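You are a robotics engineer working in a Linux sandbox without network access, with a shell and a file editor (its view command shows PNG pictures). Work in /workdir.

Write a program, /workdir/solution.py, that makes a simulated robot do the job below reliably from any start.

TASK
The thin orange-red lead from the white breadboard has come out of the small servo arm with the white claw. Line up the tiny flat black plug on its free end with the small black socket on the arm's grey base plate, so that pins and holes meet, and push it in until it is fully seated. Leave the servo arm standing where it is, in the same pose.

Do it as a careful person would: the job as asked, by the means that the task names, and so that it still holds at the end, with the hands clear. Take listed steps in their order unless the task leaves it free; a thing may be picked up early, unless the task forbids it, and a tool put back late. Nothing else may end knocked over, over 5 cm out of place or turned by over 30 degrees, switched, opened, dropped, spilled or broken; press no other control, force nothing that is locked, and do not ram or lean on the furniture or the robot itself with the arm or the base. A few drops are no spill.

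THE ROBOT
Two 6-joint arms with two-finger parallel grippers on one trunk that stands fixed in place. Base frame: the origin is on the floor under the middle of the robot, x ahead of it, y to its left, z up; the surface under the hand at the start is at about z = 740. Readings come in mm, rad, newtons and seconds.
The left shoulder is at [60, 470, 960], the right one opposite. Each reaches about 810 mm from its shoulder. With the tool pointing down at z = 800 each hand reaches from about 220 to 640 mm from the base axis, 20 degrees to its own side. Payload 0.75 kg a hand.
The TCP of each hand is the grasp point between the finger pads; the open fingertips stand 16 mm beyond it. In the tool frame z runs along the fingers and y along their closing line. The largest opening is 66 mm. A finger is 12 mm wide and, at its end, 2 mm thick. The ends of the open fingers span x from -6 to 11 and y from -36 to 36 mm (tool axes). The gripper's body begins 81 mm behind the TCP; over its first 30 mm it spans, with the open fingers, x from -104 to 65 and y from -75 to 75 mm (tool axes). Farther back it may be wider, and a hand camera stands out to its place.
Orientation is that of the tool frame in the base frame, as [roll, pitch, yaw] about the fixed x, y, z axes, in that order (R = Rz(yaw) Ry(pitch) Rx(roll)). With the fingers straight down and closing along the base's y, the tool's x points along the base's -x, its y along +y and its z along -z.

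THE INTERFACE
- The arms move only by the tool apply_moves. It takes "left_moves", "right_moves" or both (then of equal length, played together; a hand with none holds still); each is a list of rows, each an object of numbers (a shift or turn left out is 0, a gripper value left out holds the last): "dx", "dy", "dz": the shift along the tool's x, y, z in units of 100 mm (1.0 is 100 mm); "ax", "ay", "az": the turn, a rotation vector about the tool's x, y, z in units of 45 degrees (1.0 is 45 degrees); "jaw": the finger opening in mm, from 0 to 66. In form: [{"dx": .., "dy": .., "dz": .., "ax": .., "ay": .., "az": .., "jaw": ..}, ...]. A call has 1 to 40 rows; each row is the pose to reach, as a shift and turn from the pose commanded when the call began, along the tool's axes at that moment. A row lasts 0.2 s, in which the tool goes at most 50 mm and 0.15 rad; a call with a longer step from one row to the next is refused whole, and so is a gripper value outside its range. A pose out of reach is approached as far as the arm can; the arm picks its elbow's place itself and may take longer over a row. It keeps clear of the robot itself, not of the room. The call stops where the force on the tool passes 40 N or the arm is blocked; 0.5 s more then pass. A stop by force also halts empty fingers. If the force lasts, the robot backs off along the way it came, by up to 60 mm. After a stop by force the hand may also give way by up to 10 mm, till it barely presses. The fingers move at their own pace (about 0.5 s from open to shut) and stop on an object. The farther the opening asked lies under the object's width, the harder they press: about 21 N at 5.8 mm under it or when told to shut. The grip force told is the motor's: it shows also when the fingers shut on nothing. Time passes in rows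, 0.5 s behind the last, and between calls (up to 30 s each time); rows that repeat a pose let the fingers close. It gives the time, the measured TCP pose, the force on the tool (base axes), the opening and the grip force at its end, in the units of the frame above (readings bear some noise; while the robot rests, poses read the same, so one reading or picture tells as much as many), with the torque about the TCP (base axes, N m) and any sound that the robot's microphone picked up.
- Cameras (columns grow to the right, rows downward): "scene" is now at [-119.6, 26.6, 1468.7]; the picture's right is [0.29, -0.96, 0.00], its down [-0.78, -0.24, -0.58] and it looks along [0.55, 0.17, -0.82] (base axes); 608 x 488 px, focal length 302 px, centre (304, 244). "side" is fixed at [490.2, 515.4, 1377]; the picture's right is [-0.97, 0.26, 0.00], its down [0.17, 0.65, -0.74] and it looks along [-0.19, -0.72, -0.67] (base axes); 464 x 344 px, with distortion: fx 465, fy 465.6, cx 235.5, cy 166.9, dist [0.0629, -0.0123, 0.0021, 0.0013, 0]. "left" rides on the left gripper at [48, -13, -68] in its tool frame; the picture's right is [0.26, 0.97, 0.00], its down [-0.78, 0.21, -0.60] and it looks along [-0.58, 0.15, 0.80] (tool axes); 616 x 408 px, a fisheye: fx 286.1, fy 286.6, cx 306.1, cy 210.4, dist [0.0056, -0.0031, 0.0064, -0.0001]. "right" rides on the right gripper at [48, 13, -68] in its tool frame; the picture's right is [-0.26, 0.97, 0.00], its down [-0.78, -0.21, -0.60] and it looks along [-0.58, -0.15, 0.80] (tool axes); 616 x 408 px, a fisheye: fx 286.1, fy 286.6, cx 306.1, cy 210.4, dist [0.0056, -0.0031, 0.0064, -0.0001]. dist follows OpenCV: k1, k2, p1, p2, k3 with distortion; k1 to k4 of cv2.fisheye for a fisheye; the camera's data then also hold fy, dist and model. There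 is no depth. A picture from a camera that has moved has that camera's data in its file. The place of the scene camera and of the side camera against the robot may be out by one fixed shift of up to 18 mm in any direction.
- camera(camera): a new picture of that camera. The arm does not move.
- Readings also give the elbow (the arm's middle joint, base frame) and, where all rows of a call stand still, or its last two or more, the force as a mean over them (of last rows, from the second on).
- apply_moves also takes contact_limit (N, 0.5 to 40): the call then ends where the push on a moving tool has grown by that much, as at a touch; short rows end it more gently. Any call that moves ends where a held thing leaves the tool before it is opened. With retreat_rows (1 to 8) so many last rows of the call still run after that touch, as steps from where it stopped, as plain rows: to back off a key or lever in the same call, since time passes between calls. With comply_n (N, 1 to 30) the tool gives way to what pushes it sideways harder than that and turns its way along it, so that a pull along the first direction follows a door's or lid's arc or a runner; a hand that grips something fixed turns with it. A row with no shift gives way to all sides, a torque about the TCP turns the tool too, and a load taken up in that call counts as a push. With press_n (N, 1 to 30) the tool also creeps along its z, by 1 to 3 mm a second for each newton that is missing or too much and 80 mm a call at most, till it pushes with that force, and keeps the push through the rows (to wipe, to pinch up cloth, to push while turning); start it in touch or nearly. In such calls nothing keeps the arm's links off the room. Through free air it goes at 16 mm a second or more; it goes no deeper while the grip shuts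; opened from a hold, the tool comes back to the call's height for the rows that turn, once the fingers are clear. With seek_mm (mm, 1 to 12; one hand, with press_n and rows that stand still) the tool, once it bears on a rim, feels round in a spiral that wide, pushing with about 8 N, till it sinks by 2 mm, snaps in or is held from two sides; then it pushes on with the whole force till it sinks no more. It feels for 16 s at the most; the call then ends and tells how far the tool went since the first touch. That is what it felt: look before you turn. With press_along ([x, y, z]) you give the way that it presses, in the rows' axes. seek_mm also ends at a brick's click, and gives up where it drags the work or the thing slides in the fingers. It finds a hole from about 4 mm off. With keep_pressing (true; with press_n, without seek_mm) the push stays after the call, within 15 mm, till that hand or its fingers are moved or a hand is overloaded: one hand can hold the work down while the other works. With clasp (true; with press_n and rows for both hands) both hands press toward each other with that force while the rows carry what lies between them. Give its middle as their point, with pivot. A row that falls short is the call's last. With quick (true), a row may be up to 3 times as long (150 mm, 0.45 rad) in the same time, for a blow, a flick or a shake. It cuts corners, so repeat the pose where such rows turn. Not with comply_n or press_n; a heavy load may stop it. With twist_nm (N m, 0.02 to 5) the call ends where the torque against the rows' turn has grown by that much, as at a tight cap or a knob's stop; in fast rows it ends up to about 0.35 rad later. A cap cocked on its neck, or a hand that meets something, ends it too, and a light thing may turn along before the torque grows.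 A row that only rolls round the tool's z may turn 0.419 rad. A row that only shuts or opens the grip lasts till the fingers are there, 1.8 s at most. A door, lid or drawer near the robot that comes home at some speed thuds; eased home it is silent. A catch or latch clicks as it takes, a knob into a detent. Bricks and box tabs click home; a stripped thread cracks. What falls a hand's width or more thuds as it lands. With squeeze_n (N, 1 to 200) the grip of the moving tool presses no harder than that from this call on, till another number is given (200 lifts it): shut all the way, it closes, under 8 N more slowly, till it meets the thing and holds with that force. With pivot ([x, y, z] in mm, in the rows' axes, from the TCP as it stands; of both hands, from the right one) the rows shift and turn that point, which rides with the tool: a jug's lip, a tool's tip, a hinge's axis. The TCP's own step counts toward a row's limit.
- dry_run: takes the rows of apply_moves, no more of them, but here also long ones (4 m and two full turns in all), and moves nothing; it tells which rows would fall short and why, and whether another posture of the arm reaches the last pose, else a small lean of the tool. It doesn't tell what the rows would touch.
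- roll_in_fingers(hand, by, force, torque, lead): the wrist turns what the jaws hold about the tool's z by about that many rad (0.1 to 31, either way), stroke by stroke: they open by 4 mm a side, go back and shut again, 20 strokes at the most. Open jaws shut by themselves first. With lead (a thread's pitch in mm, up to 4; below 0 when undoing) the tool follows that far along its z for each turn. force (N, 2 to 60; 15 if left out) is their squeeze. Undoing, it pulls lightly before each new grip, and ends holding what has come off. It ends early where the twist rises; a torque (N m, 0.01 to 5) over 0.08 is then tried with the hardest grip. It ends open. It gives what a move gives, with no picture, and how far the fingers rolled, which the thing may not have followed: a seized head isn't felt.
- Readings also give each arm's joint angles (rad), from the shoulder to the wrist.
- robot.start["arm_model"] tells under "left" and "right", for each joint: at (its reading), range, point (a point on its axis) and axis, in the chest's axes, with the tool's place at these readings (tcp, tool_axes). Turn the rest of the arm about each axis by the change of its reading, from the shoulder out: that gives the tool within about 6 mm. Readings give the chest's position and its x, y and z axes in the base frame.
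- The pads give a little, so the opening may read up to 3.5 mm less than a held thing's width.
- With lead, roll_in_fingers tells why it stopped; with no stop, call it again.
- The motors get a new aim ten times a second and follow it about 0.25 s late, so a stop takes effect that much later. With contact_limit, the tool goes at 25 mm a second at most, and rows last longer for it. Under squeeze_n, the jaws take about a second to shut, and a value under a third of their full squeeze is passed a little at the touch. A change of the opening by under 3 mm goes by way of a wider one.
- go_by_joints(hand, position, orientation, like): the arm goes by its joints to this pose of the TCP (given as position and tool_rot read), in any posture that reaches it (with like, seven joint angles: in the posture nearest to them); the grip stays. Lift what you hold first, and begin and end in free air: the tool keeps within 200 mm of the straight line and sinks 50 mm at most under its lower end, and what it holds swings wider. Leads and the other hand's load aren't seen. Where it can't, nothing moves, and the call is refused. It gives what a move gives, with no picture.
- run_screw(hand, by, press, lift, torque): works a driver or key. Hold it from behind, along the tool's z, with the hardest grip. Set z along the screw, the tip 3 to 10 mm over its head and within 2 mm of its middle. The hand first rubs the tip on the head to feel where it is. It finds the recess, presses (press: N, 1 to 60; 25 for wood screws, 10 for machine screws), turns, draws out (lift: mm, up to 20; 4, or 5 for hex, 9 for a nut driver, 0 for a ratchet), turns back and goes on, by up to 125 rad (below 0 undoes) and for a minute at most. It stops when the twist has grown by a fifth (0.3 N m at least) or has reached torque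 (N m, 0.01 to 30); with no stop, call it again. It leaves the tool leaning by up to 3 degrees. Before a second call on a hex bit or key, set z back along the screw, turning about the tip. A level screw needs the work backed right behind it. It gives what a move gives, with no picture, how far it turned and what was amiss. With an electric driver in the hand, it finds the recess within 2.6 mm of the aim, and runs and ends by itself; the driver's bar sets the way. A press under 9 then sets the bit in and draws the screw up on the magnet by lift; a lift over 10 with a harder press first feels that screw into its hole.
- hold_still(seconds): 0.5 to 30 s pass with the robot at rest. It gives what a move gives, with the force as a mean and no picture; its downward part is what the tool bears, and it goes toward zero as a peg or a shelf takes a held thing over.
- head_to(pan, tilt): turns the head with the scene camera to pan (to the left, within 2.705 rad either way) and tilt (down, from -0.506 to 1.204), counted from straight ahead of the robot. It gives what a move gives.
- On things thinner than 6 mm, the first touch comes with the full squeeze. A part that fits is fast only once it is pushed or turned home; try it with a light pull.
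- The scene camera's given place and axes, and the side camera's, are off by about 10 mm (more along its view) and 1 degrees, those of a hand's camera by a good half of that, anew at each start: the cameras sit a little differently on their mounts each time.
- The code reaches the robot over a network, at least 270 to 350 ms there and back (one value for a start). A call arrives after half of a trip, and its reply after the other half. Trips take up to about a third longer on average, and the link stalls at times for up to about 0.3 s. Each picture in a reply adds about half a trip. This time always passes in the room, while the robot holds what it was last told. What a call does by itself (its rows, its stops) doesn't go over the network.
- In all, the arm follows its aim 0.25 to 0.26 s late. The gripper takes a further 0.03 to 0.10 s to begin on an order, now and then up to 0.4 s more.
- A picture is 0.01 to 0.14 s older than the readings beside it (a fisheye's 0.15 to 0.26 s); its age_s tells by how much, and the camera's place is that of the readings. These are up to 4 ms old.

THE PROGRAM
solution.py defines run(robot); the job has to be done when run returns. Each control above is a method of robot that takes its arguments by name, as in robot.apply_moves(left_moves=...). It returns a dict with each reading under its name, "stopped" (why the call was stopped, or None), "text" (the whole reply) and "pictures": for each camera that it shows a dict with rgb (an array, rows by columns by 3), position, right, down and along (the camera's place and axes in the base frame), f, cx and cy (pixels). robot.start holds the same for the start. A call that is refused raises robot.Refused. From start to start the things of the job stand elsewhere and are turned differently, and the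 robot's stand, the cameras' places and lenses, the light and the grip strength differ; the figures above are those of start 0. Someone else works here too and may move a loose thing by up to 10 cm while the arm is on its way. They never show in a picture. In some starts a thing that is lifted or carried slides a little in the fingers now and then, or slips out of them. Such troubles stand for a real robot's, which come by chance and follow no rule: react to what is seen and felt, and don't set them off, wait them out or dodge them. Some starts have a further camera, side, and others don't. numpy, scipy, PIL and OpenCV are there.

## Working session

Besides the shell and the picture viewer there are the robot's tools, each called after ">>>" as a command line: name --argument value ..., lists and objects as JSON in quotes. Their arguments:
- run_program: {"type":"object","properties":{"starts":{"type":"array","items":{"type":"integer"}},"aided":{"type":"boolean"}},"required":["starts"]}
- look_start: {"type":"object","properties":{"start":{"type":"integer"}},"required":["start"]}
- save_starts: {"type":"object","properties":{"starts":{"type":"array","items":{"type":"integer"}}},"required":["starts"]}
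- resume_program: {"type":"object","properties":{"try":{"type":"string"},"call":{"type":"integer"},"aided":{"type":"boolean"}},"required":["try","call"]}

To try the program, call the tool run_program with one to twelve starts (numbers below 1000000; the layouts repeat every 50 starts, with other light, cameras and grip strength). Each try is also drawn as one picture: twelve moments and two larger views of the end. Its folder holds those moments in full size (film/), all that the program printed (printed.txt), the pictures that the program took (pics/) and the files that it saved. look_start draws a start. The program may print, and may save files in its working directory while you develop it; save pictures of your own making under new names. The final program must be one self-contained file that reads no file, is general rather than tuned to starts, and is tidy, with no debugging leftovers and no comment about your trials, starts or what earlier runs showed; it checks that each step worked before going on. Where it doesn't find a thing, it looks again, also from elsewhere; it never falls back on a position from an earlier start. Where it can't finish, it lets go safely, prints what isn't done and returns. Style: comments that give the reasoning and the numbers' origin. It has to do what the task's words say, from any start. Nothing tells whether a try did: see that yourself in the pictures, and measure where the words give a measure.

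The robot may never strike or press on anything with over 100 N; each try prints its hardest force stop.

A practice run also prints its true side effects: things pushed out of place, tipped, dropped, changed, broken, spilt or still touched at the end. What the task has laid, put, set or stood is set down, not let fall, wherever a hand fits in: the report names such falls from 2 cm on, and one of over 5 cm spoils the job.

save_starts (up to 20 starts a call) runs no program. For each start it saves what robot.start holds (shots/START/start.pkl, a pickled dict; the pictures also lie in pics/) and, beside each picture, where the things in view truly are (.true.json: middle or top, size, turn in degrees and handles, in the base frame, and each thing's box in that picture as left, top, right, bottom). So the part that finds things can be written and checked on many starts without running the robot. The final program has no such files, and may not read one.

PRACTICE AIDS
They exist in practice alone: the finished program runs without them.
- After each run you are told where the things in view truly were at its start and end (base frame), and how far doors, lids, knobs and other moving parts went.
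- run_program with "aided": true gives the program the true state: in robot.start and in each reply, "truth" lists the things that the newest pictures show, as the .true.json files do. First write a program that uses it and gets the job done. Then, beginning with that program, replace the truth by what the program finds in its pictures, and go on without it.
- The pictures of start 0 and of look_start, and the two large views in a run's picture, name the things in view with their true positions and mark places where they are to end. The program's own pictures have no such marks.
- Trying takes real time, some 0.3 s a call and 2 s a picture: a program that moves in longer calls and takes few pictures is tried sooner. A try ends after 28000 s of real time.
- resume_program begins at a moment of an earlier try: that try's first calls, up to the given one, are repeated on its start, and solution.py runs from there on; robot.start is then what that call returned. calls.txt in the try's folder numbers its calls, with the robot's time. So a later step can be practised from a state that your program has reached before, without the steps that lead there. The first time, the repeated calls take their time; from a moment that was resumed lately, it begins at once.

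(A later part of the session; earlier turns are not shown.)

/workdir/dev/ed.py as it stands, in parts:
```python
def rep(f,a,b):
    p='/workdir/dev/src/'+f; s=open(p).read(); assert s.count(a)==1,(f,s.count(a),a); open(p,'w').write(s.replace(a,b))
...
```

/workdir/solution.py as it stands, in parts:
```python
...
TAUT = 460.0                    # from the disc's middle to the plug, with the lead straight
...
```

View /tmp/a.png

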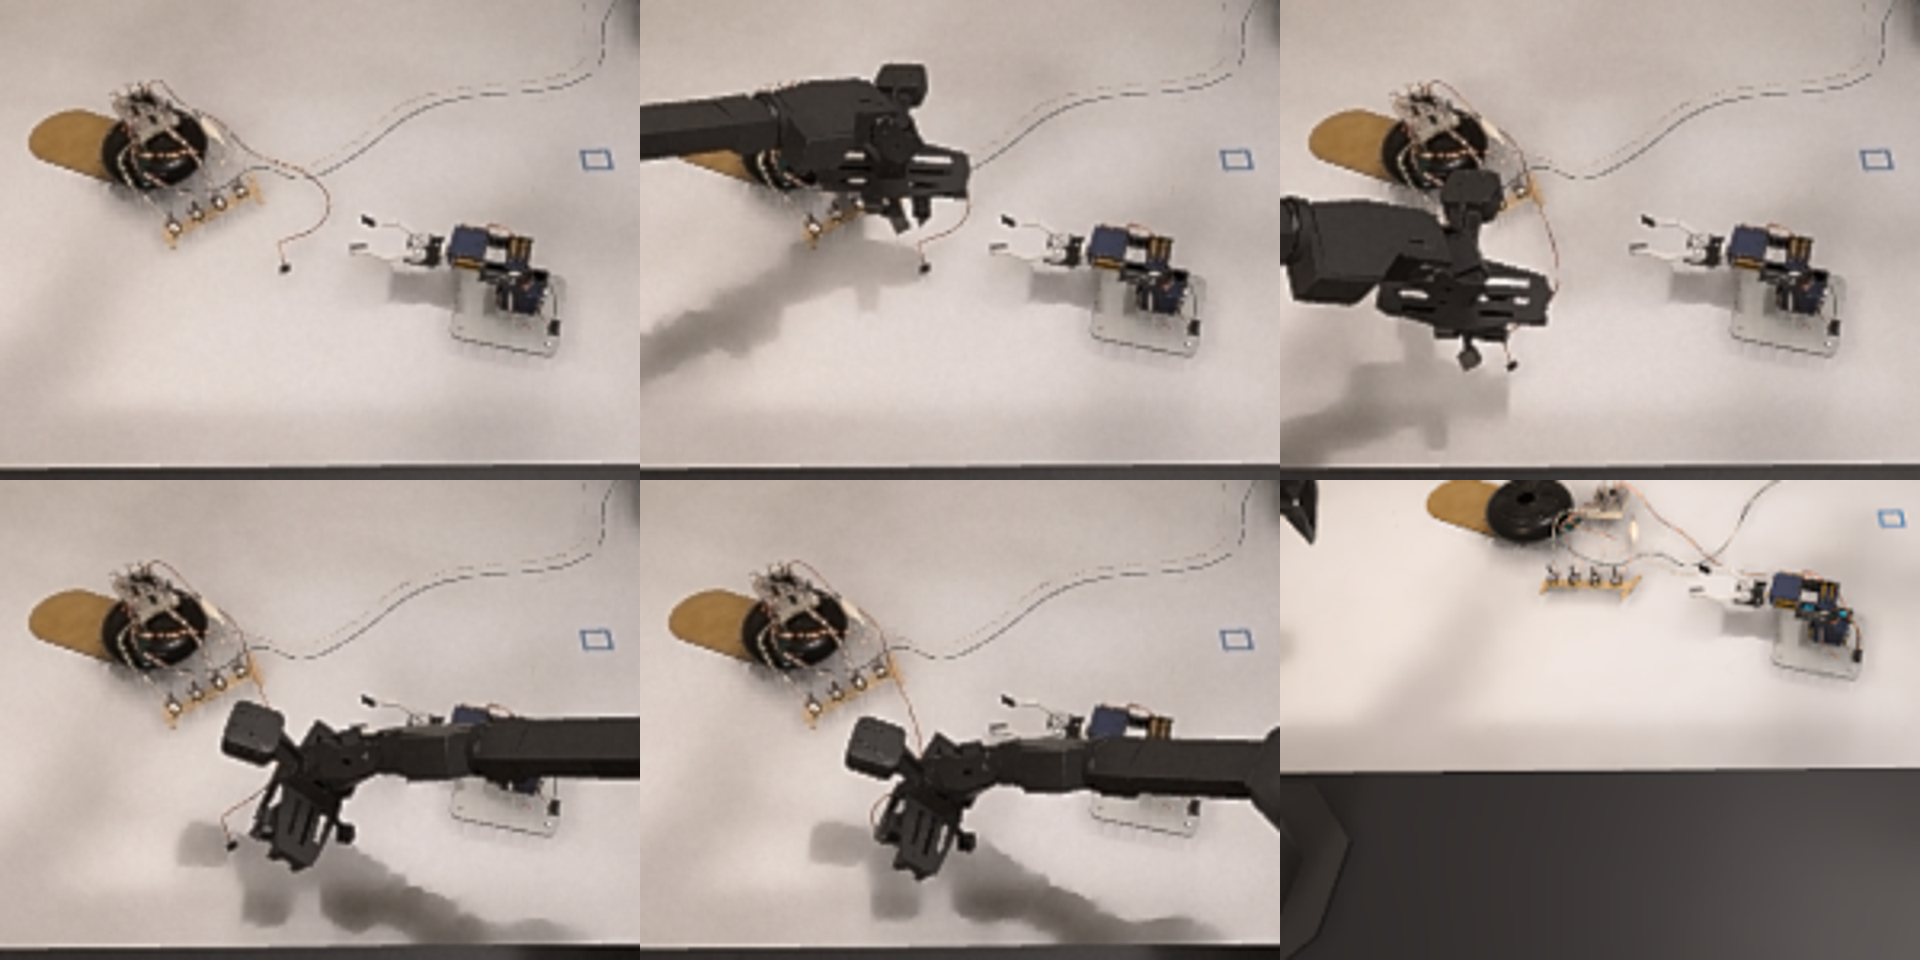

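```bash
cd /workdir/dev/src; wc -l *; cat 80_grips.py
```

```text
   13 00_head.py
  136 10_geom.py
  235 20_view.py
   73 30_rig.py
  169 40_plug.py
  208 50_arm.py
  127 60_bench.py
  246 70_survey.py
  227 80_grips.py
  335 90_job.py
 1769 total


# ---------------------------------------------------------------- choosing a grip
# Each cost is the square of a risk over the amount at which it begins to matter, so a
# grip that costs under 1 is easy and one that costs over 3 is doubtful.

# The seated plug in the servo arm's axes. It also goes in back to front, but its pins meet,
# and the display lights, only with its gold side toward the servo and its lead arching away.
SEAT = pose([-52.0, 21.0, 22.0])
# It still goes in 3 degrees off upright and 6 degrees turned, which helps an arm at full reach.
LEEWAY = np.radians([(x, y, z) for x, y in ((0, 0), (-3, 0), (3, 0), (0, -3), (0, 3)) for z in (0, -6, 6)])
FLAT, EDGEWISE = 3.0, 12.0      # the plug's width between the fingers
STAND_OFF = pose([0, 0, -55])   # at a lean of 45 degrees this lifts the tips over the lead
TAUT = 460.0                    # from the disc's middle to the plug, with the lead straight
SQUEEZED_OUT = [-3.6, 0, 2.7]   # mm along the tool's axes for each rad that closing fingers swing the plug
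TURNS = np.radians([0, -25, 25, -50, 50])  # of a hand that draws the lead along

Grip = collections.namedtuple("Grip", "cost arm tool opening held width", defaults=[None] * 5)
Drag = collections.namedtuple("Drag", "cost arm start end shift", defaults=[None] * 4)


def tilted(held, angle):
    """The held plug, turned about the fingers' closing line through the middle of its foot."""
    foot = apply(held, [0, 0, -6])
    return pose(foot, about(Y, angle)) @ pose(-foot) @ held


def lifts_above(tools, floor):
    """How far each tool pose has to rise for the corners of the fingertips to clear the floor."""
    return np.maximum(floor - apply(tools, FINGER_BLADE[:4])[..., 2].min(axis=1), 0)


def within_blade(points):
    """How far points in tool axes lie inside the outline of FINGER_BLADE, seen along the closing line."""
    x, back = points[..., 0], FINGERTIP[2] - points[..., 2]
    return np.min([back, x + 1.6 + 0.365 * back, 8.2 + 0.2 * back - x], axis=0)


def shove_cost(tools, openings, width, lead):
    """The cost of the fingers shoving the lead aside on their way in, which tips the plug."""
    points = apply(inv(tools), lead[2:])
    x, y, z = np.moveaxis(points, -1, 0)
    back, half = FINGERTIP[2] - z, np.reshape(openings, (-1, 1)) / 2
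    # The wedge that a finger sweeps as it comes in and shuts.
    depth = np.min([within_blade(points), np.abs(y) - np.minimum(half, width / 2 + 0.1 * back),
                    half + 2.3 + 0.42 * back - np.abs(y)], axis=0)
    # The lead slides off the wedge's sides, but its blunt end carries the lead along.
    off_end = np.maximum(np.abs(x - FINGERTIP[0]) - 5, np.abs(np.abs(y) - half - 1) - 1)
    shove = np.maximum(np.maximum(depth + 2, back * np.clip(1 - off_end / 3, 0, 1)), 0)
    lever = 6 + LEAD_STEP * np.arange(2, len(lead))
    return 5 * np.tanh(((shove / lever).max(axis=1) / 0.15) ** 2 / 5)  # at worst it takes another look


class Planner(Survey):
    """Picks grips that suit both the place where the plug lies and the socket."""

    def __init__(self, link):
        super().__init__(link)
        self.seen = []   # the plug and its lead, each time they were found
        self.tried = []  # grips that have not led to a seated plug
        self.drags = []  # drags that have been tried

    def effort(self, arm, tools, opening, least):
        """The cost of each tool pose; inf where it is out of reach or leaves less room than least."""
        cost = arm.strain(arm.joints_for(tools))
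        able = np.isfinite(cost)
        gap = self.clearance(tools[able], np.broadcast_to(opening, able.shape)[able])
        cost[able] += np.where(gap < least, np.inf, (np.maximum(least + 8 - gap, 0) / 6) ** 2)
        return cost

    def seating(self, arm, held, width, least=0.5):
        """For each hold, its cost at the socket and how the plug is best set there."""
        seats = SEAT @ pose([0, 0, -6], Rotation.from_rotvec(LEEWAY).as_matrix()) @ pose([0, 0, 6])
        costs = self.effort(arm, self.rig @ seats @ inv(held)[:, None], width + 4, least) + length(LEEWAY / [0.04, 0.04, 0.15]) ** 2
        seats = seats[costs.argmin(axis=1)]
        # It is good to have room to rock the plug.
        rocked = [self.effort(arm, self.rig @ seats @ inv(tilted(held, angle)), width, 0.5) for angle in (-0.12, 0.12)]
        return 0.6 * costs.min(axis=1) + 0.2 * np.minimum(rocked, 4).sum(axis=0), seats

    def winding_cost(self, arm, plug, lead, tools, held):
        """The cost of twisting the lead between pick and socket, and of winding it round a finger.

        A wound lead is 25 mm shorter, and if it is taut the opening finger pulls the plug out.
        """
        seat, anchor = self.rig @ SEAT, self.controller[:3, 3]
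        seated = seat @ inv(held)
        # The wrist cannot roll past its limits, so the joints decide which way round the hand turns.
        rolls = [arm.side * (q[:, 0] - q[:, 5] - q[:, 3] * np.cos(q[:, 4])) for q in map(arm.joints_for, (tools, seated))]
        turn = rolls[1] - rolls[0]
        turn += wrapped(bearing(seat[:3, 0]) - bearing(plug[:3, 0]) - turn)
        course = np.vstack([-plug[:3, 0], lead[4:] - plug[:3, 3], anchor - plug[:3, 3], anchor - seat[:3, 3]])
        curl = wrapped(np.diff(bearing(course))).sum() - turn
        # The lead passes over fingers that lean well, and catches only where it curls round to them.
        wrists = -inv(held)[:, :3, 2]
        ahead = (np.sign(curl) * bearing(-wrists) - 0.8) % (2 * np.pi)
        leaning = np.clip((length(wrists[:, :2]) - 0.2 - 0.4 * np.maximum(-wrists[:, 0], 0)) / 0.2, 0, 1)
        wound = np.clip(np.abs(curl) - ahead, 0, 1) * leaning + np.clip(np.abs(curl) - 1, 0, 1) * (1 - leaning)
        taut = np.clip((length(anchor - seat[:3, 3]) - TAUT + 50) / 50, 0, 2)
        return (np.maximum(np.abs(curl) - 2.2, 0) / 1.6) ** 2 + wound * (0.3 + 2.5 * taut)

    def ways_to_hold(self, arm, width, lead):
        """Costs, tool poses, openings and holds that fit the socket; lead and tools in the plug's axes."""
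        flat = width == FLAT
        # Friction holds the plug edgewise up to 30 degrees askew; beyond that it flips flat.
        heading, skew, lean, slide, rise = combinations(
            np.radians([90, 270] if flat else [0, 180]), np.radians([0] if flat else np.arange(-21, 22, 7)),
            np.radians(np.arange(-36, 57, 4)), (-2.5, 0, 2.5) if flat else [0], (0, 2) if flat else [0])
        # The tips cover the plug's middle, and their lower corner stays 3 mm above its foot.
        tips = np.c_[slide if flat else 2 * np.sin(lean), 0 * lean, np.maximum(-1.5, 6 * np.abs(np.sin(lean)) - 3) + rise]
        held = inv(pose(axes=about(Z, heading + skew)) @ pose(tips, pointing_down(0, lean)) @ pose(-FINGERTIP))
        cost = self.seating(arm, held, width)[0] + (rise / 3) ** 2 + (skew / 0.27) ** 2
        # The camera needs a corner that stands out, and cannot tell a tilt face on or end on.
        cost += flat * ((slide - 2) / 4) ** 2 + unit(apply(inv(held), arm.mount[:3, 3])) ** [4, 0, 20] @ [0.4, 0, 0.5]
        # Fingers that shut on the flat faces swing the plug into line, so they may come at it askew.
        # Its foot's edge stays level as it swings, and it slides off the pads by SQUEEZED_OUT.
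        k, tip, turn, room = combinations(np.flatnonzero(cost < 8), *[np.radians(np.arange(-45, 46, 15) if flat else [0])] * 2,
                                          (8, 16) if flat else (8, 16, 28))
        k, tip, turn, room = (part[np.hypot(tip, turn) < 0.8] for part in (k, tip, turn, room))
        tools = pose(axes=about(Z, turn) @ about(Y, tip)) @ inv(held)[k] @ pose(np.outer(np.hypot(tip, turn), SQUEEZED_OUT))
        openings = np.abs(tools[:, :3, 1]) @ (PLUG[1] - PLUG[0]) + room
        cost = cost[k] + (np.hypot(tip, turn) / 0.55) ** 2 + (room / 50) ** 2 + shove_cost(tools, openings, width, lead)
        good = cost < 9
        return cost[good], tools[good], openings[good], held[k][good]

    def plan_grip(self, plug, lead):
        best, floor = Grip(np.inf), apply(plug, PLUG_SKIN)[:, 2].min()
        for arm, width in itertools.product(self.arms, (EDGEWISE, FLAT)):
            cost, tools, openings, held = self.ways_to_hold(arm, width, apply(inv(plug), lead))
            # Where the plug has fallen over, the bench keeps the tips from covering as much of it.
            # They make up for some of that by going nearer to its foot.
            lifts = lifts_above(plug @ tools, floor)
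            shifts = np.outer(lifts, [*-0.3 * plug[:2, 2], 1])
            tools, held = shifted(plug @ tools, shifts), held @ pose(-shifts @ plug[:3, :3])
            covered = np.clip(0.5 + within_blade(apply(held, PLUG_SKIN)) / 2, 0, 1).mean(axis=1)
            cost += (np.maximum(0.35 - covered, 0) / 0.1) ** 2 + (lifts / 5) ** 2 + self.winding_cost(arm, plug, lead, tools, held)
            cost += sum(apart(inv(held), inv(old.held)) < 30 for old in self.tried if old.arm is arm)
            cost, k = self.cheapest_pick(arm, cost, tools, openings, best.cost, 600)
            if cost < best.cost:
                # Tips that are to touch the bench aim 2 mm into it, which presses with about 1 N.
                best = Grip(cost, arm, shifted(tools[k], [0, 0, -min(lifts[k], 2)]), openings[k], held[k], width)
        return best

    def cheapest_pick(self, arm, costs, tools, openings, bound, count):
        """The least cost, with the effort of getting there added, and its index.

        Of those that may stay under bound it tries count, mostly from among the cheapest.
        """
        at_least = costs + arm.strain(arm.joints_for(tools))
        if not (at_least < bound).any():
            return np.inf, None
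        k = np.argsort(at_least)[np.unique(np.geomspace(1, (at_least < bound).sum(), count).astype(int)) - 1]
        costs = costs[k] + self.effort(arm, np.array([tools[k], tools[k] @ STAND_OFF]), openings[k], 7.0).max(axis=0)
        return costs.min(), k[costs.argmin()]

    @property
    def farthest(self):
        """How far from the breadboard the plug may be taken: no farther than the lead or the job calls for."""
        return max(TAUT - 20, length((self.rig @ SEAT - self.controller)[:3, 3]))

    def spots_for(self, plug, lead, now):
        """Where the lead, at rest as lead and lying as now, may be drawn to.

        Gives the shift to each spot and, for each of TURNS, the cost of going on from there.
        """
        anchor, handle = self.controller[:3, 3], min(13, len(lead) - 1, len(now) - 1)
        out, gone = lead[0] - anchor, now[0] - lead[0]
        swing, pull = combinations(np.arange(-0.9, 0.91, 0.1), np.arange(-50, max(self.farthest - length(out), 1), 25))
        spots = anchor + about(Z, swing) @ out * (1 + np.outer(pull / length(out), [1, 1, 0]))
        swing, pull, spots = (part[self.off_plate(spots) > 25] for part in (swing, pull, spots))
        # The plug turns along with half of the swing; what else it has turned so far is taken to go on.
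        turned = bearing(now[handle] - now[0]) - bearing(lead[handle] - lead[0])
        extra = wrapped(turned - 0.5 * wrapped(bearing(out + gone) - bearing(out)))
        heading = 0.5 * swing + extra * np.clip((spots - lead[0]) @ gone / (gone @ gone + 400), 0, 1.2)
        moves = pose(spots, about(Z, heading)) @ pose(-lead[0])
        scatter = np.arange(-2, 3) * 0.35
        outcomes = moves[:, None] @ pose(lead[handle], about(Z, scatter)) @ pose(-lead[handle])
        cost = np.full(outcomes.shape[:2], 15.0)
        for arm, width in itertools.product(self.arms, (EDGEWISE, FLAT)):
            costs, tools, openings, held = self.ways_to_hold(arm, width, apply(inv(plug), lead))
            for at in np.ndindex(cost.shape if len(costs) else 0):
                there = outcomes[at] @ plug
                wound = costs + self.winding_cost(arm, there, apply(outcomes[at], lead), there @ tools, held)
                cost[at] = min(cost[at], self.cheapest_pick(arm, wound, there @ tools, openings, cost[at], 10)[0])
        # The lead swings round the breadboard more readily than it straightens or curls.
        cost += ((swing / 0.9) ** 2 + (pull / 110) ** 2)[:, None]
        # It keeps half of the hand's turn, give or take 20 degrees.
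        odds = np.exp(-((scatter[:, None] - 0.5 * TURNS) / 0.4) ** 2)
        odds /= odds.sum(axis=0)
        # From a poor spot the way leads on by a further drag.
        onward = ((cost @ odds).min(axis=1) + 3 + length(spots[:, None] - spots) / 40).min(axis=1)
        return (apply(moves, lead[handle]) - now[handle]) * [1, 1, 0], np.minimum(cost, onward[:, None]) @ odds

    def at_rest(self):
        """How plug and lead will lie after a drag: as last seen, unless the plug had only just fallen."""
        ups = np.array([plug[2, :3] for plug, _ in self.seen])
        return self.seen[np.flatnonzero(np.tril(ups @ ups.T, -1).max(axis=1) > 0.9).max(initial=0)]

    def plan_drag(self, lead):
        """The best way to take hold of the lead and draw the plug to a better spot."""
        best = Drag(np.inf)
        at_rest = self.at_rest() if self.seen else (pose(lead[0], about(Z, bearing(lead[0] - lead[8]))), lead)
        k, heading, lean, roll = combinations(np.arange(6, len(lead) - 2, 2), np.radians([-30, 0, 30, 150, 180, 210]),
                                              np.radians(np.arange(-30, 61, 15)), (0, -0.4, 0.4))
        axes = pointing_down(heading + bearing(lead[k + 2] - lead[k - 2]), lean) @ about(X, roll)
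        tools = pose(lead[k], axes) @ pose([0, 0, 5] - FINGERTIP)
        tools = shifted(tools, np.outer(lifts_above(tools, TABLE - 0.5), [0, 0, 1]))
        # 50 mm from the plug the lead stands clear of the bench and still steers the plug.
        base = 2 * shove_cost(tools, 16.0, 0.0, lead[:24]) + ((k - 13) / 10) ** 2 + 2 * (k < 10) + (roll / 0.25) ** 2 + 2 * (lean > 0.8)
        base[(roll != 0) & (lead[k, 2] < TABLE + 10)] = np.inf  # the lower finger would meet the bench
        shifts, onward = self.spots_for(*at_rest, lead)
        # A drag has risks of its own: an arch that runs along the plug's faces readily rolls over.
        onward += 1.2 + 2 * unit(apply(inv(at_rest[0]), at_rest[1][:14])[-1, :2])[1] ** 2 + 0.8 * TURNS ** 2
        onward[length(shifts)[:, None] + 30 * np.abs(TURNS) < 25] = np.inf  # it would spring back
        onward += sum(2.0 * (length(shifts - old.shift) < 50)[:, None] for old in self.drags)
        for arm in self.arms:
            start = base + self.effort(arm, np.array([tools, tools @ STAND_OFF]), 16, 9.0).max(axis=0)
            n = np.flatnonzero(np.isfinite(start))
            for spot, turn in zip(*np.unravel_index(np.argsort(onward, axis=None), onward.shape)):
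                if onward[spot, turn] + start.min() / 3 < best.cost:
                    places = lead[k[n]] + shifts[spot]
                    ends = pose(places, about(Z, TURNS[turn])) @ shifted(tools[n], -lead[k[n]])
                    towed = np.maximum(length(places - self.controller[:3, 3]) + LEAD_STEP * k[n] - self.farthest - 10, 0)
                    cost, m = self.cheapest_pick(arm, start[n] + (towed / 12) ** 2 + np.where(towed > 40, np.inf, 0),
                                                 ends, np.full(len(n), 16), 3 * (best.cost - onward[spot, turn]), 20)
                    if onward[spot, turn] + cost / 3 < best.cost:
                        best = Drag(onward[spot, turn] + cost / 3, arm, tools[n[m]], ends[m], shifts[spot])
        return best
```

```bash
cd /workdir/dev/src; cat 90_job.py
```

```text
# ---------------------------------------------------------------- the job

HOVER = 10.0  # above the seat; the lead's arch then still passes under the boom
ABOVE = pose([-6, 0, HOVER])  # a little away from the servo, as the hand arrives some millimetres off
SLACK = 12.0
ATTEMPTS, PATIENCE = 16, 1800.0  # seconds; an attempt takes about 100


class Job(Planner):
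    def __init__(self, link):
        super().__init__(link)
        self.expected = None  # where the plug was left
        self.working = None   # the arm whose hand is down among the things
        self.put_down = None  # the tool pose at which that hand, if shut, can let go

    def attempt(self):
        """One go at the job, from wherever the plug lies; tells whether it ended seated."""
        if self.rig_has_moved():
            self.survey()
        plug, lead = self.find_plug(self.expected)
        self.expected, grip = lead[0], Grip(np.inf)
        if plug is not None:
            self.seen.append((plug, lead))
            grip = self.plan_grip(plug, lead)
        drag = self.plan_drag(lead) if grip.cost > 2.5 else Drag(np.inf)
        # Each drag that did not help counts against the next.
        if drag.cost + len(self.drags) < grip.cost:
            self.drag(drag, lead)
            return False
        if np.isinf(grip.cost):
            self.rig_pixels = None  # the next attempt surveys the bench anew
            raise Failed("neither hand can get at the plug or its lead")
        self.tried.append(grip)
        self.plug_in(grip, self.pick(grip, plug))
        seated = grip.arm.tool
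        self.let_go()
        if not self.link.snapped:
            raise Failed("the plug came out again when it was let go")
        if not self.display_lit():
            self.unplug(grip, seated)
            raise Failed("the display stays dark, so the pins have not met")
        return True

    def stand_off(self, arm, tool, opening):
        self.park(self.other(arm))
        self.travel(arm, tool @ STAND_OFF, opening)
        arm.creep(tool @ STAND_OFF)
        self.check_rig()
        self.working = arm

    def check_rig(self):
        if self.rig_has_moved():
            raise Failed("the servo arm has been moved")

    def close_on(self, arm, tool):
        for back in (12, 5, 2, 0, -0.5):  # friction stops the hand a little short
            arm.creep(tool @ pose([0, 0, -back]))
        self.put_down = tool
        arm.grip(0, 5)

    def drag(self, drag, lead):
        """Draws the lead along the bench; the plug trails and stands up again by itself."""
        arm = drag.arm
        self.drags.append(drag)
        self.stand_off(arm, drag.start, 16)
        arm.creep(drag.start @ pose([0, 0, -35]))
        self.close_on(arm, self.aim_at_lead(arm, drag.start, lead))
        self.carry(arm, drag.end)
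        self.put_down = drag.end
        # The lead is too thin to show in the opening, but the camera sees it leave the fingers.
        view = arm.look()
        seam = view.silhouette(arm.tool, boxes([5, -7, 0, 13, 7, 18]))
        DBG('lead', arm.opening, float(view.orange[seam].max()))
        if view.orange[seam].max() < 0.3:
            raise Failed("the lead has not come along")
        self.expected = self.expected + drag.shift

    def aim_at_lead(self, arm, tool, lead):
        """Corrects the tool pose by where the lead shows from just behind it."""
        view, near = arm.look(), lead[length(lead - apply(tool, FINGERTIP)) < 40]
        shifts = np.stack(combinations(np.arange(-6, 7), np.arange(-12, 13), [0]), axis=1) @ tool[:3, :3].T
        pixels = view.project(near + shifts[:, None])
        wire = np.minimum(2 * cv2.GaussianBlur(view.orange, (0, 0), 2), 1)
        share = sample(wire, pixels, mode="constant").sum(axis=1) / np.maximum(view.sees(pixels).sum(axis=1), 6)
        best = np.argmax(share - 0.01 * length(shifts))
        DBG('aim', shifts[best] @ tool[:3, :3], float(share[best]))
        if share[best] < 0.4:
            raise Failed("the lead is not where it was seen")
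        arm.creep(shifted(tool, shifts[best]) @ pose([0, 0, -25]))
        return shifted(tool, shifts[best])

    def carry(self, arm, goal):
        """Takes what the hand holds to goal, just clear of the bench, and sets it down."""
        arm.follow(arm.sweep(arm.tool, shifted(arm.tool, [0, 0, 5])))
        arm.follow(self.low_route(arm, shifted(goal, [0, 0, 5])))
        for _ in range(2):
            arm.creep(goal)

    def pick(self, grip, plug):
        """Takes the plug, looking at it again on the way in; gives its pose in the hand."""
        arm, approach = grip.arm, inv(plug) @ grip.tool
        self.stand_off(arm, grip.tool, grip.opening)
        x, found = np.zeros(6), False
        for back in (35, 20, 12):
            # Each picture is fitted alone: the play in the joints spoils so short a baseline.
            view = arm.look()
            sight = (view, lambda x: inv(view.frame) @ nudged(plug, x), plug_outline(view))
            slide = view.frame[:3, :3] @ best_slide(view, sight[1](x), sight[2])
            fit, _, share = fit_outlines([sight], [3, 3, 2, 0.03, 0.03, 0.03], (5, 4, 3, 2, 2), x + [*slide, 0, 0, 0])
            (DBG if back == 12 else DBG2)('approach', fit[:3], np.degrees(fit[3:]), share)
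            # From close by the lead may hide much of the plug; then the last good fit stands.
            if share > 0.5:
                x, found = fit, True
            elif not found or share < 0.25:
                raise Failed("the plug is not where it was seen")
            arm.creep(nudged(plug, x) @ approach @ pose([0, 0, -back]))
        self.close_on(arm, nudged(plug, x) @ approach)
        self.expected = None
        arm.follow(arm.sweep(arm.tool, self.put_down @ pose([0, 0, -20])))
        return self.sight_held(grip, grip.held)

    def sight_held(self, grip, held, proof=0.0):
        """The plug's pose in the hand, seen against the bright bench.

        It stays as held says unless a share of proof of its outline fits another one.
        """
        arm = grip.arm
        # The pads give by about a millimetre, and a plug that sits askew is wider.
        if not 0.85 * grip.width - 1 < arm.opening < grip.width + 2:
            raise Failed(f"the fingers are {arm.opening} mm apart, not on the plug as planned")
        view, sightline = arm.look(), about(Y, np.arctan2(*(held - arm.mount)[[0, 2], 3]))

        def moved(x):
            return nudged(held, np.r_[sightline @ x[:3], x[3:]])

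        sight = (view, lambda x: inv(arm.mount) @ moved(x), plug_outline(view))
        # Between the pads it can slide and pivot. Held edgewise it may also sit askew, but it is
        # seen face on, so blur changes its outline more than its distance or a pivot does.
        spread = [1.5, 0.3, 0.15, 0.04, 0.025, 0.04] if grip.width == EDGEWISE else [1.5, 0.2, 1.5, 0.02, 0.08, 0.02]
        fits = []
        for across, deep, angle in itertools.product((0, -3, 3), (0, -3, 3), (0, -0.3, 0.3)):
            x, _, share = fit_outlines([sight], spread, (6, 4, 3, 2, 2), [across, 0, deep, 0, angle, 0])
            # An outline that the near finger hides speaks neither for nor against a pose.
            shown = len(sight[2](sight[1](x))[0])
            fits.append((x, 0.5 + (share - 0.5) * shown / (shown + 4)))
        x, share = max(fits, key=lambda fit: fit[1] - 0.02 * length(fit[0] / spread))
        DBG('held', arm.opening, x[:3], np.degrees(x[3:]), share)
        if share < 0.4:
            raise Failed("the plug does not show between the fingers")
        return moved(x) if share > proof else held

    def plug_in(self, grip, held):
        arm = grip.arm
        self.check_rig()
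        # The plug may slide on the way, so look again where it last has a bright ground.
        path = np.array([arm.tool, *self.low_route(arm, self.rig @ ABOVE @ self.seat_for(grip, held) @ inv(held))])
        eyes, plugs = (apply(inv(self.rig) @ path, part[:3, 3]) for part in (arm.mount, held))
        bright = np.isinf(hits(eyes, unit(plugs - eyes), RIG, 12.0))
        way = path[:np.flatnonzero(bright).max(initial=0) + 1]
        for proof in (0.6, 0.0):
            arm.follow(way)
            held, opening = self.sight_held(grip, held, proof), arm.opening
            seat = self.seat_for(grip, held)
            above = self.rig @ ABOVE @ seat @ inv(held)
            self.gain_slack(arm, above)
            arm.follow(self.low_route(arm, above))
            arm.creep(above)
            if self.insert(grip, self.sight_socket(arm, held) @ seat, held, opening):
                return
            arm.creep(above)
            way = self.low_route(arm, way[-1])
        raise Failed("the plug does not go into the socket")

    def seat_for(self, grip, held):
        (cost,), (seat,) = self.seating(grip.arm, held[None], grip.width, -0.5)
        if np.isinf(cost):
            raise Failed("held like this, the plug cannot be brought to the socket")
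        DBG2('seat', cost, tw(inv(SEAT) @ seat))
        return seat

    def gain_slack(self, arm, above):
        """Where the lead barely reaches, draws it a little past the socket: taut, it pulls the plug out."""
        away = apply(above, FINGERTIP) - self.controller[:3, 3]
        if length(away) < TAUT - 40:
            return
        shifts = about(Z, np.arange(-1.2, 1.21, 0.2)) @ (SLACK * unit(away * [1, 1, 0]))
        gain = shifts @ unit(away) - self.effort(arm, shifted(above, shifts), arm.opening, 5.0)
        if gain.max() > 0:
            arm.follow(self.low_route(arm, shifted(above, shifts[np.argmax(gain)])))
            DBG('slack', float(gain.max()))

    def low_route(self, arm, goal):
        """A way for a hand that holds the plug or the lead: low, without stretching the lead
        and without winding it round the servo arm."""
        ends, anchor = apply(inv(self.rig) @ [arm.tool, goal], FINGERTIP), (inv(self.rig) @ self.controller)[:3, 3]

        def round_rig(points):
            return wrapped(bearing(points) - bearing(anchor))

        def allowed(tips):
            tips = apply(inv(self.rig), tips)
            # Where the lead runs past the boom it has to stay under it.
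            under = np.isfinite(hits(tips * [1, 1, 0] + [0, 0, 100], unit((anchor - tips) * [1, 1, 0]), TOWER, 30.0))
            return ((tips[:, 2] > ends[:, 2].min() - 2) & (tips[:, 2] < np.maximum(ends[:, 2].max() + 2, np.where(under, 40, 65)))
                    & (length(tips - anchor) < max(length(ends - anchor).max() + MARGIN, TAUT - 25))
                    & ((np.cos(round_rig(tips) - round_rig(ends).mean()) > -0.95) | (abs(round_rig(ends[1])) > 2))
                    & (box_distance(tips, FOOT) > min(12, box_distance(ends, FOOT).min() - 1)))
        return self.route(arm, goal, allowed)

    def sight_socket(self, arm, held):
        """The servo arm's pose as this hand sees it from here, which cancels the arm's errors."""
        view = arm.look()
        view.free[grown(view.silhouette(arm.tool @ held, [PLUG]), 6)] = 0
        pivot = SEAT[:3, 3]
        in_camera = inv(view.frame) @ self.rig @ pose(pivot)
        sight = (view, lambda x: in_camera @ from_twist(x) @ pose(-pivot), rig_outline(view))
        fits = [fit_outlines([sight], np.repeat([1.0, 0.005], 3), (7, 5, 3, 2, 2), np.r_[offset, 0, 0, 0])
                for offset in np.vstack([np.zeros(3), 3 * sphere(8)])]
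        x, _, share = max(fits, key=lambda fit: fit[2] - 0.01 * length(fit[0][:3]))
        DBG('socket', x[:3], np.degrees(x[3:]), share)
        if share < 0.3:
            self.rig_pixels = None
            raise Failed("the socket is not where it was seen")
        return view.frame @ sight[1](x)

    def insert(self, grip, seat, held, opening):
        """Lowers the plug into the socket and pushes it home; tells whether it snapped in.

        It goes in within about 2 mm and 4 degrees, so after a miss it is set down a little
        aside, and then rocked. A changed opening means that it has turned in the fingers.
        """
        arm, home = grip.arm, seat @ inv(held)
        along = unit(np.cross(home[:3, 1], [0, 0, 1]))
        lowering = [(z, 0, 0) for z in (8, 6, 4, 3, 2, 1, 0, -0.7)] + [(-1, 0, 2)] * 2
        rocking = [(-1, angle, 2) for angle in np.radians([-5, -10, -15, -7, 0, 5, 10, 15, 7, 0])]

        def feel(aside, steps):
            for z, angle, push in steps:
                if self.link.snapped or abs(arm.opening - opening) > 1.5:
                    break
                tool = shifted(seat @ inv(tilted(held, angle)), aside * along + [0, 0, z])
                if np.isfinite(self.effort(arm, tool[None], grip.width, -1.5)[0]):
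                    arm.creep(tool, push=push)
                    (DBG if self.link.snapped else DBG2)('ins', aside, z, round(np.degrees(angle)), tw(inv(seat) @ arm.tool @ held), arm.opening)

        feel(0, lowering)
        # A plug that bears on the socket too soon sits farther along the line of sight than it seemed.
        sight = seat[:3, 3] - apply(home, arm.mount[:3, 3])
        likely = (seat - arm.tool @ held)[2, 3] * np.clip(sight @ along / (abs(sight[2]) + 1), -1.5, 1.5)
        asides = sorted((0, -2.5, 2.5, -5, 5), key=lambda aside: abs(aside - likely))
        for aside in filter(None, asides):
            feel(aside, lowering[1:])
        for aside in asides[:3]:
            feel(aside, lowering[1:] + rocking)
        return self.link.snapped and self.push_home(arm)

    def push_home(self, arm):
        """Presses the plug right down; tells whether it stays in once the hand eases off.

        It snaps in up to 2 mm above its seat, and pops out again if the hand keeps it there.
        """
        for _ in range(3):
            for push in (4, 8, 8, 3):
                arm.creep(arm.tool, push=push)
            arm.ease_off()
            if self.link.snapped:
                break
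        return self.link.snapped

    def unplug(self, grip, seated):
        self.stand_off(grip.arm, seated, grip.width + 4)
        self.close_on(grip.arm, seated)
        self.put_down, self.expected = grip.tool, None
        grip.arm.creep(shifted(seated, [0, 0, HOVER]))

    def let_go(self):
        """Sets down what the hand holds, unless it is plugged in, and draws the fingers off it."""
        arm, put_down = self.working, self.put_down
        self.working = self.put_down = None
        if arm is None:
            return
        if put_down is not None and arm.holding and not self.link.snapped and apart(arm.tool, put_down) > 5:
            with reported():
                self.carry(arm, put_down)
        if self.expected is None:
            self.expected = np.r_[apply(arm.tool, FINGERTIP)[:2], TABLE + 10]
        start, opening = arm.tool, arm.opening
        if put_down is not None:
            arm.grip(opening + 5, 5)
            # The hand wavers by 2 mm as it rises, so the fingers open further. Where the servo
            # leaves one of them no room, the hand gives way to the other side.
            aside = max(np.outer([0, -4, 4], [0, 1, 0]), key=lambda shift: min(self.clearance(start @ pose(shift), opening + 14), 6))
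            arm.creep(start @ pose(0.4 * aside), opening + 9)
            start = start @ pose(aside)
            arm.creep(start, opening + 14)
        # Short steps at first give the lead time to slide off the fingers.
        way = start @ pose(np.outer([0.04, 0.08, 0.13, 0.19, 0.26, 0.34, 0.45, 0.6, 0.8, 1], STAND_OFF[:3, 3]))
        for tool in way[:7]:
            arm.creep(tool)
        arm.follow(way[7:])

    def display_lit(self):
        """Whether the display on the base plate shows its cyan text, some 200 square mm of it."""
        middle, views = apply(self.rig, RIG[1].mean(axis=0)), []
        arm = self.take_turn(middle)
        for _ in range(3):
            view = self.view_of(arm, middle, (200, 250, 300), views, small=True)
            views.append(view)
            red, green, blue = view.rgb[grown(view.silhouette(self.rig, RIG[1:2]), 8)].T
            cyan = (np.minimum(green, blue) > red + 40) & (green > 100)
            area = cyan.sum() * (length(middle - view.frame[:3, 3]) / view.focal[0]) ** 2
            DBG('cyan', float(area))
            if area > 25:
                return True
        return False


def run(robot):
    job, lit = Job(Link(robot)), False
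    for _ in range(ATTEMPTS):
        with reported():
            lit = job.attempt()
        with reported():
            job.let_go()
        if job.link.snapped or job.link.state["t"] > PATIENCE:
            break
    for arm in job.arms:
        with reported():
            job.park(arm)
    if not job.link.snapped:
        print("Not done: the plug is not in its socket.")
    elif not lit:
        print("Not sure: the plug is in its socket, but the display was not seen to light.")
```

```bash
cd /workdir/dev; cp -r src src_059; python3 - <<'E'
from ed import *
rep('90_job.py','''    if not job.link.snapped:
        print("Not done: the plug is not in its socket.")
    elif not lit:
        print("Not sure: the plug is in its socket, but the display was not seen to light.")''','''    if not job.link.snapped:
        print("Not done: the plug is not in its socket.")
        return
    if not lit:
        print("Not sure: the plug is in its socket, but the display was not seen to light.")
    if job.farthest > TAUT + 30:
        print(f"The lead is some {job.farthest - TAUT:.0f} mm too short, so it has drawn the breadboard along.")''')
E
./mk.sh final; tail -25 ../solution.py
cat > seat.py <<'E'
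import sys, numpy as np
# seat.py px py pyaw rx ry ryaw ...
v=np.array(sys.argv[1:],float).reshape(-1,6)
for px,py,pa,rx,ry,ra in v:
    a=np.radians(ra); d=np.array([px-rx,py-ry]); print(np.round([d@[np.cos(a),np.sin(a)],d@[-np.sin(a),np.cos(a)]],1),pa-ra)
E
python3 seat.py 492 -134 -142 440 -154 -137  372 -177 75 405 -131 76  404 -49 -48 428 -100 -43  432 -14 1 484 -34 1  514 -67 -141 462 -88 -136
```

```text
1761 ../solution.py
            area = cyan.sum() * (length(middle - view.frame[:3, 3]) / view.focal[0]) ** 2
            if area > 25:
                return True
        return False


def run(robot):
    job, lit = Job(Link(robot)), False
    for _ in range(ATTEMPTS):
        with reported():
            lit = job.attempt()
        with reported():
            job.let_go()
        if job.link.snapped or job.link.state["t"] > PATIENCE:
            break
    for arm in job.arms:
        with reported():
            job.park(arm)
    if not job.link.snapped:
        print("Not done: the plug is not in its socket.")
        return
    if not lit:
        print("Not sure: the plug is in its socket, but the display was not seen to light.")
    if job.farthest > TAUT + 30:
        print(f"The lead is some {job.farthest - TAUT:.0f} mm too short, so it has drawn the breadboard along.")
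[-51.7  20.8] -5.0
[-52.6  20.9] -1.0
[-52.3  20.9] -5.0
[-51.6  20.9] 0.0
[-52.  21.] -5.0
```

```bash
cd /workdir/dev; python3 - <<'E'
from ed import *
rep('90_job.py','so it has drawn the breadboard along','so it will have drawn the breadboard along')
E
./mk.sh final; tail -3 ../solution.py
```

```text
1761 ../solution.py
        print("Not sure: the plug is in its socket, but the display was not seen to light.")
    if job.farthest > TAUT + 30:
        print(f"The lead is some {job.farthest - TAUT:.0f} mm too short, so it will have drawn the breadboard along.")
```

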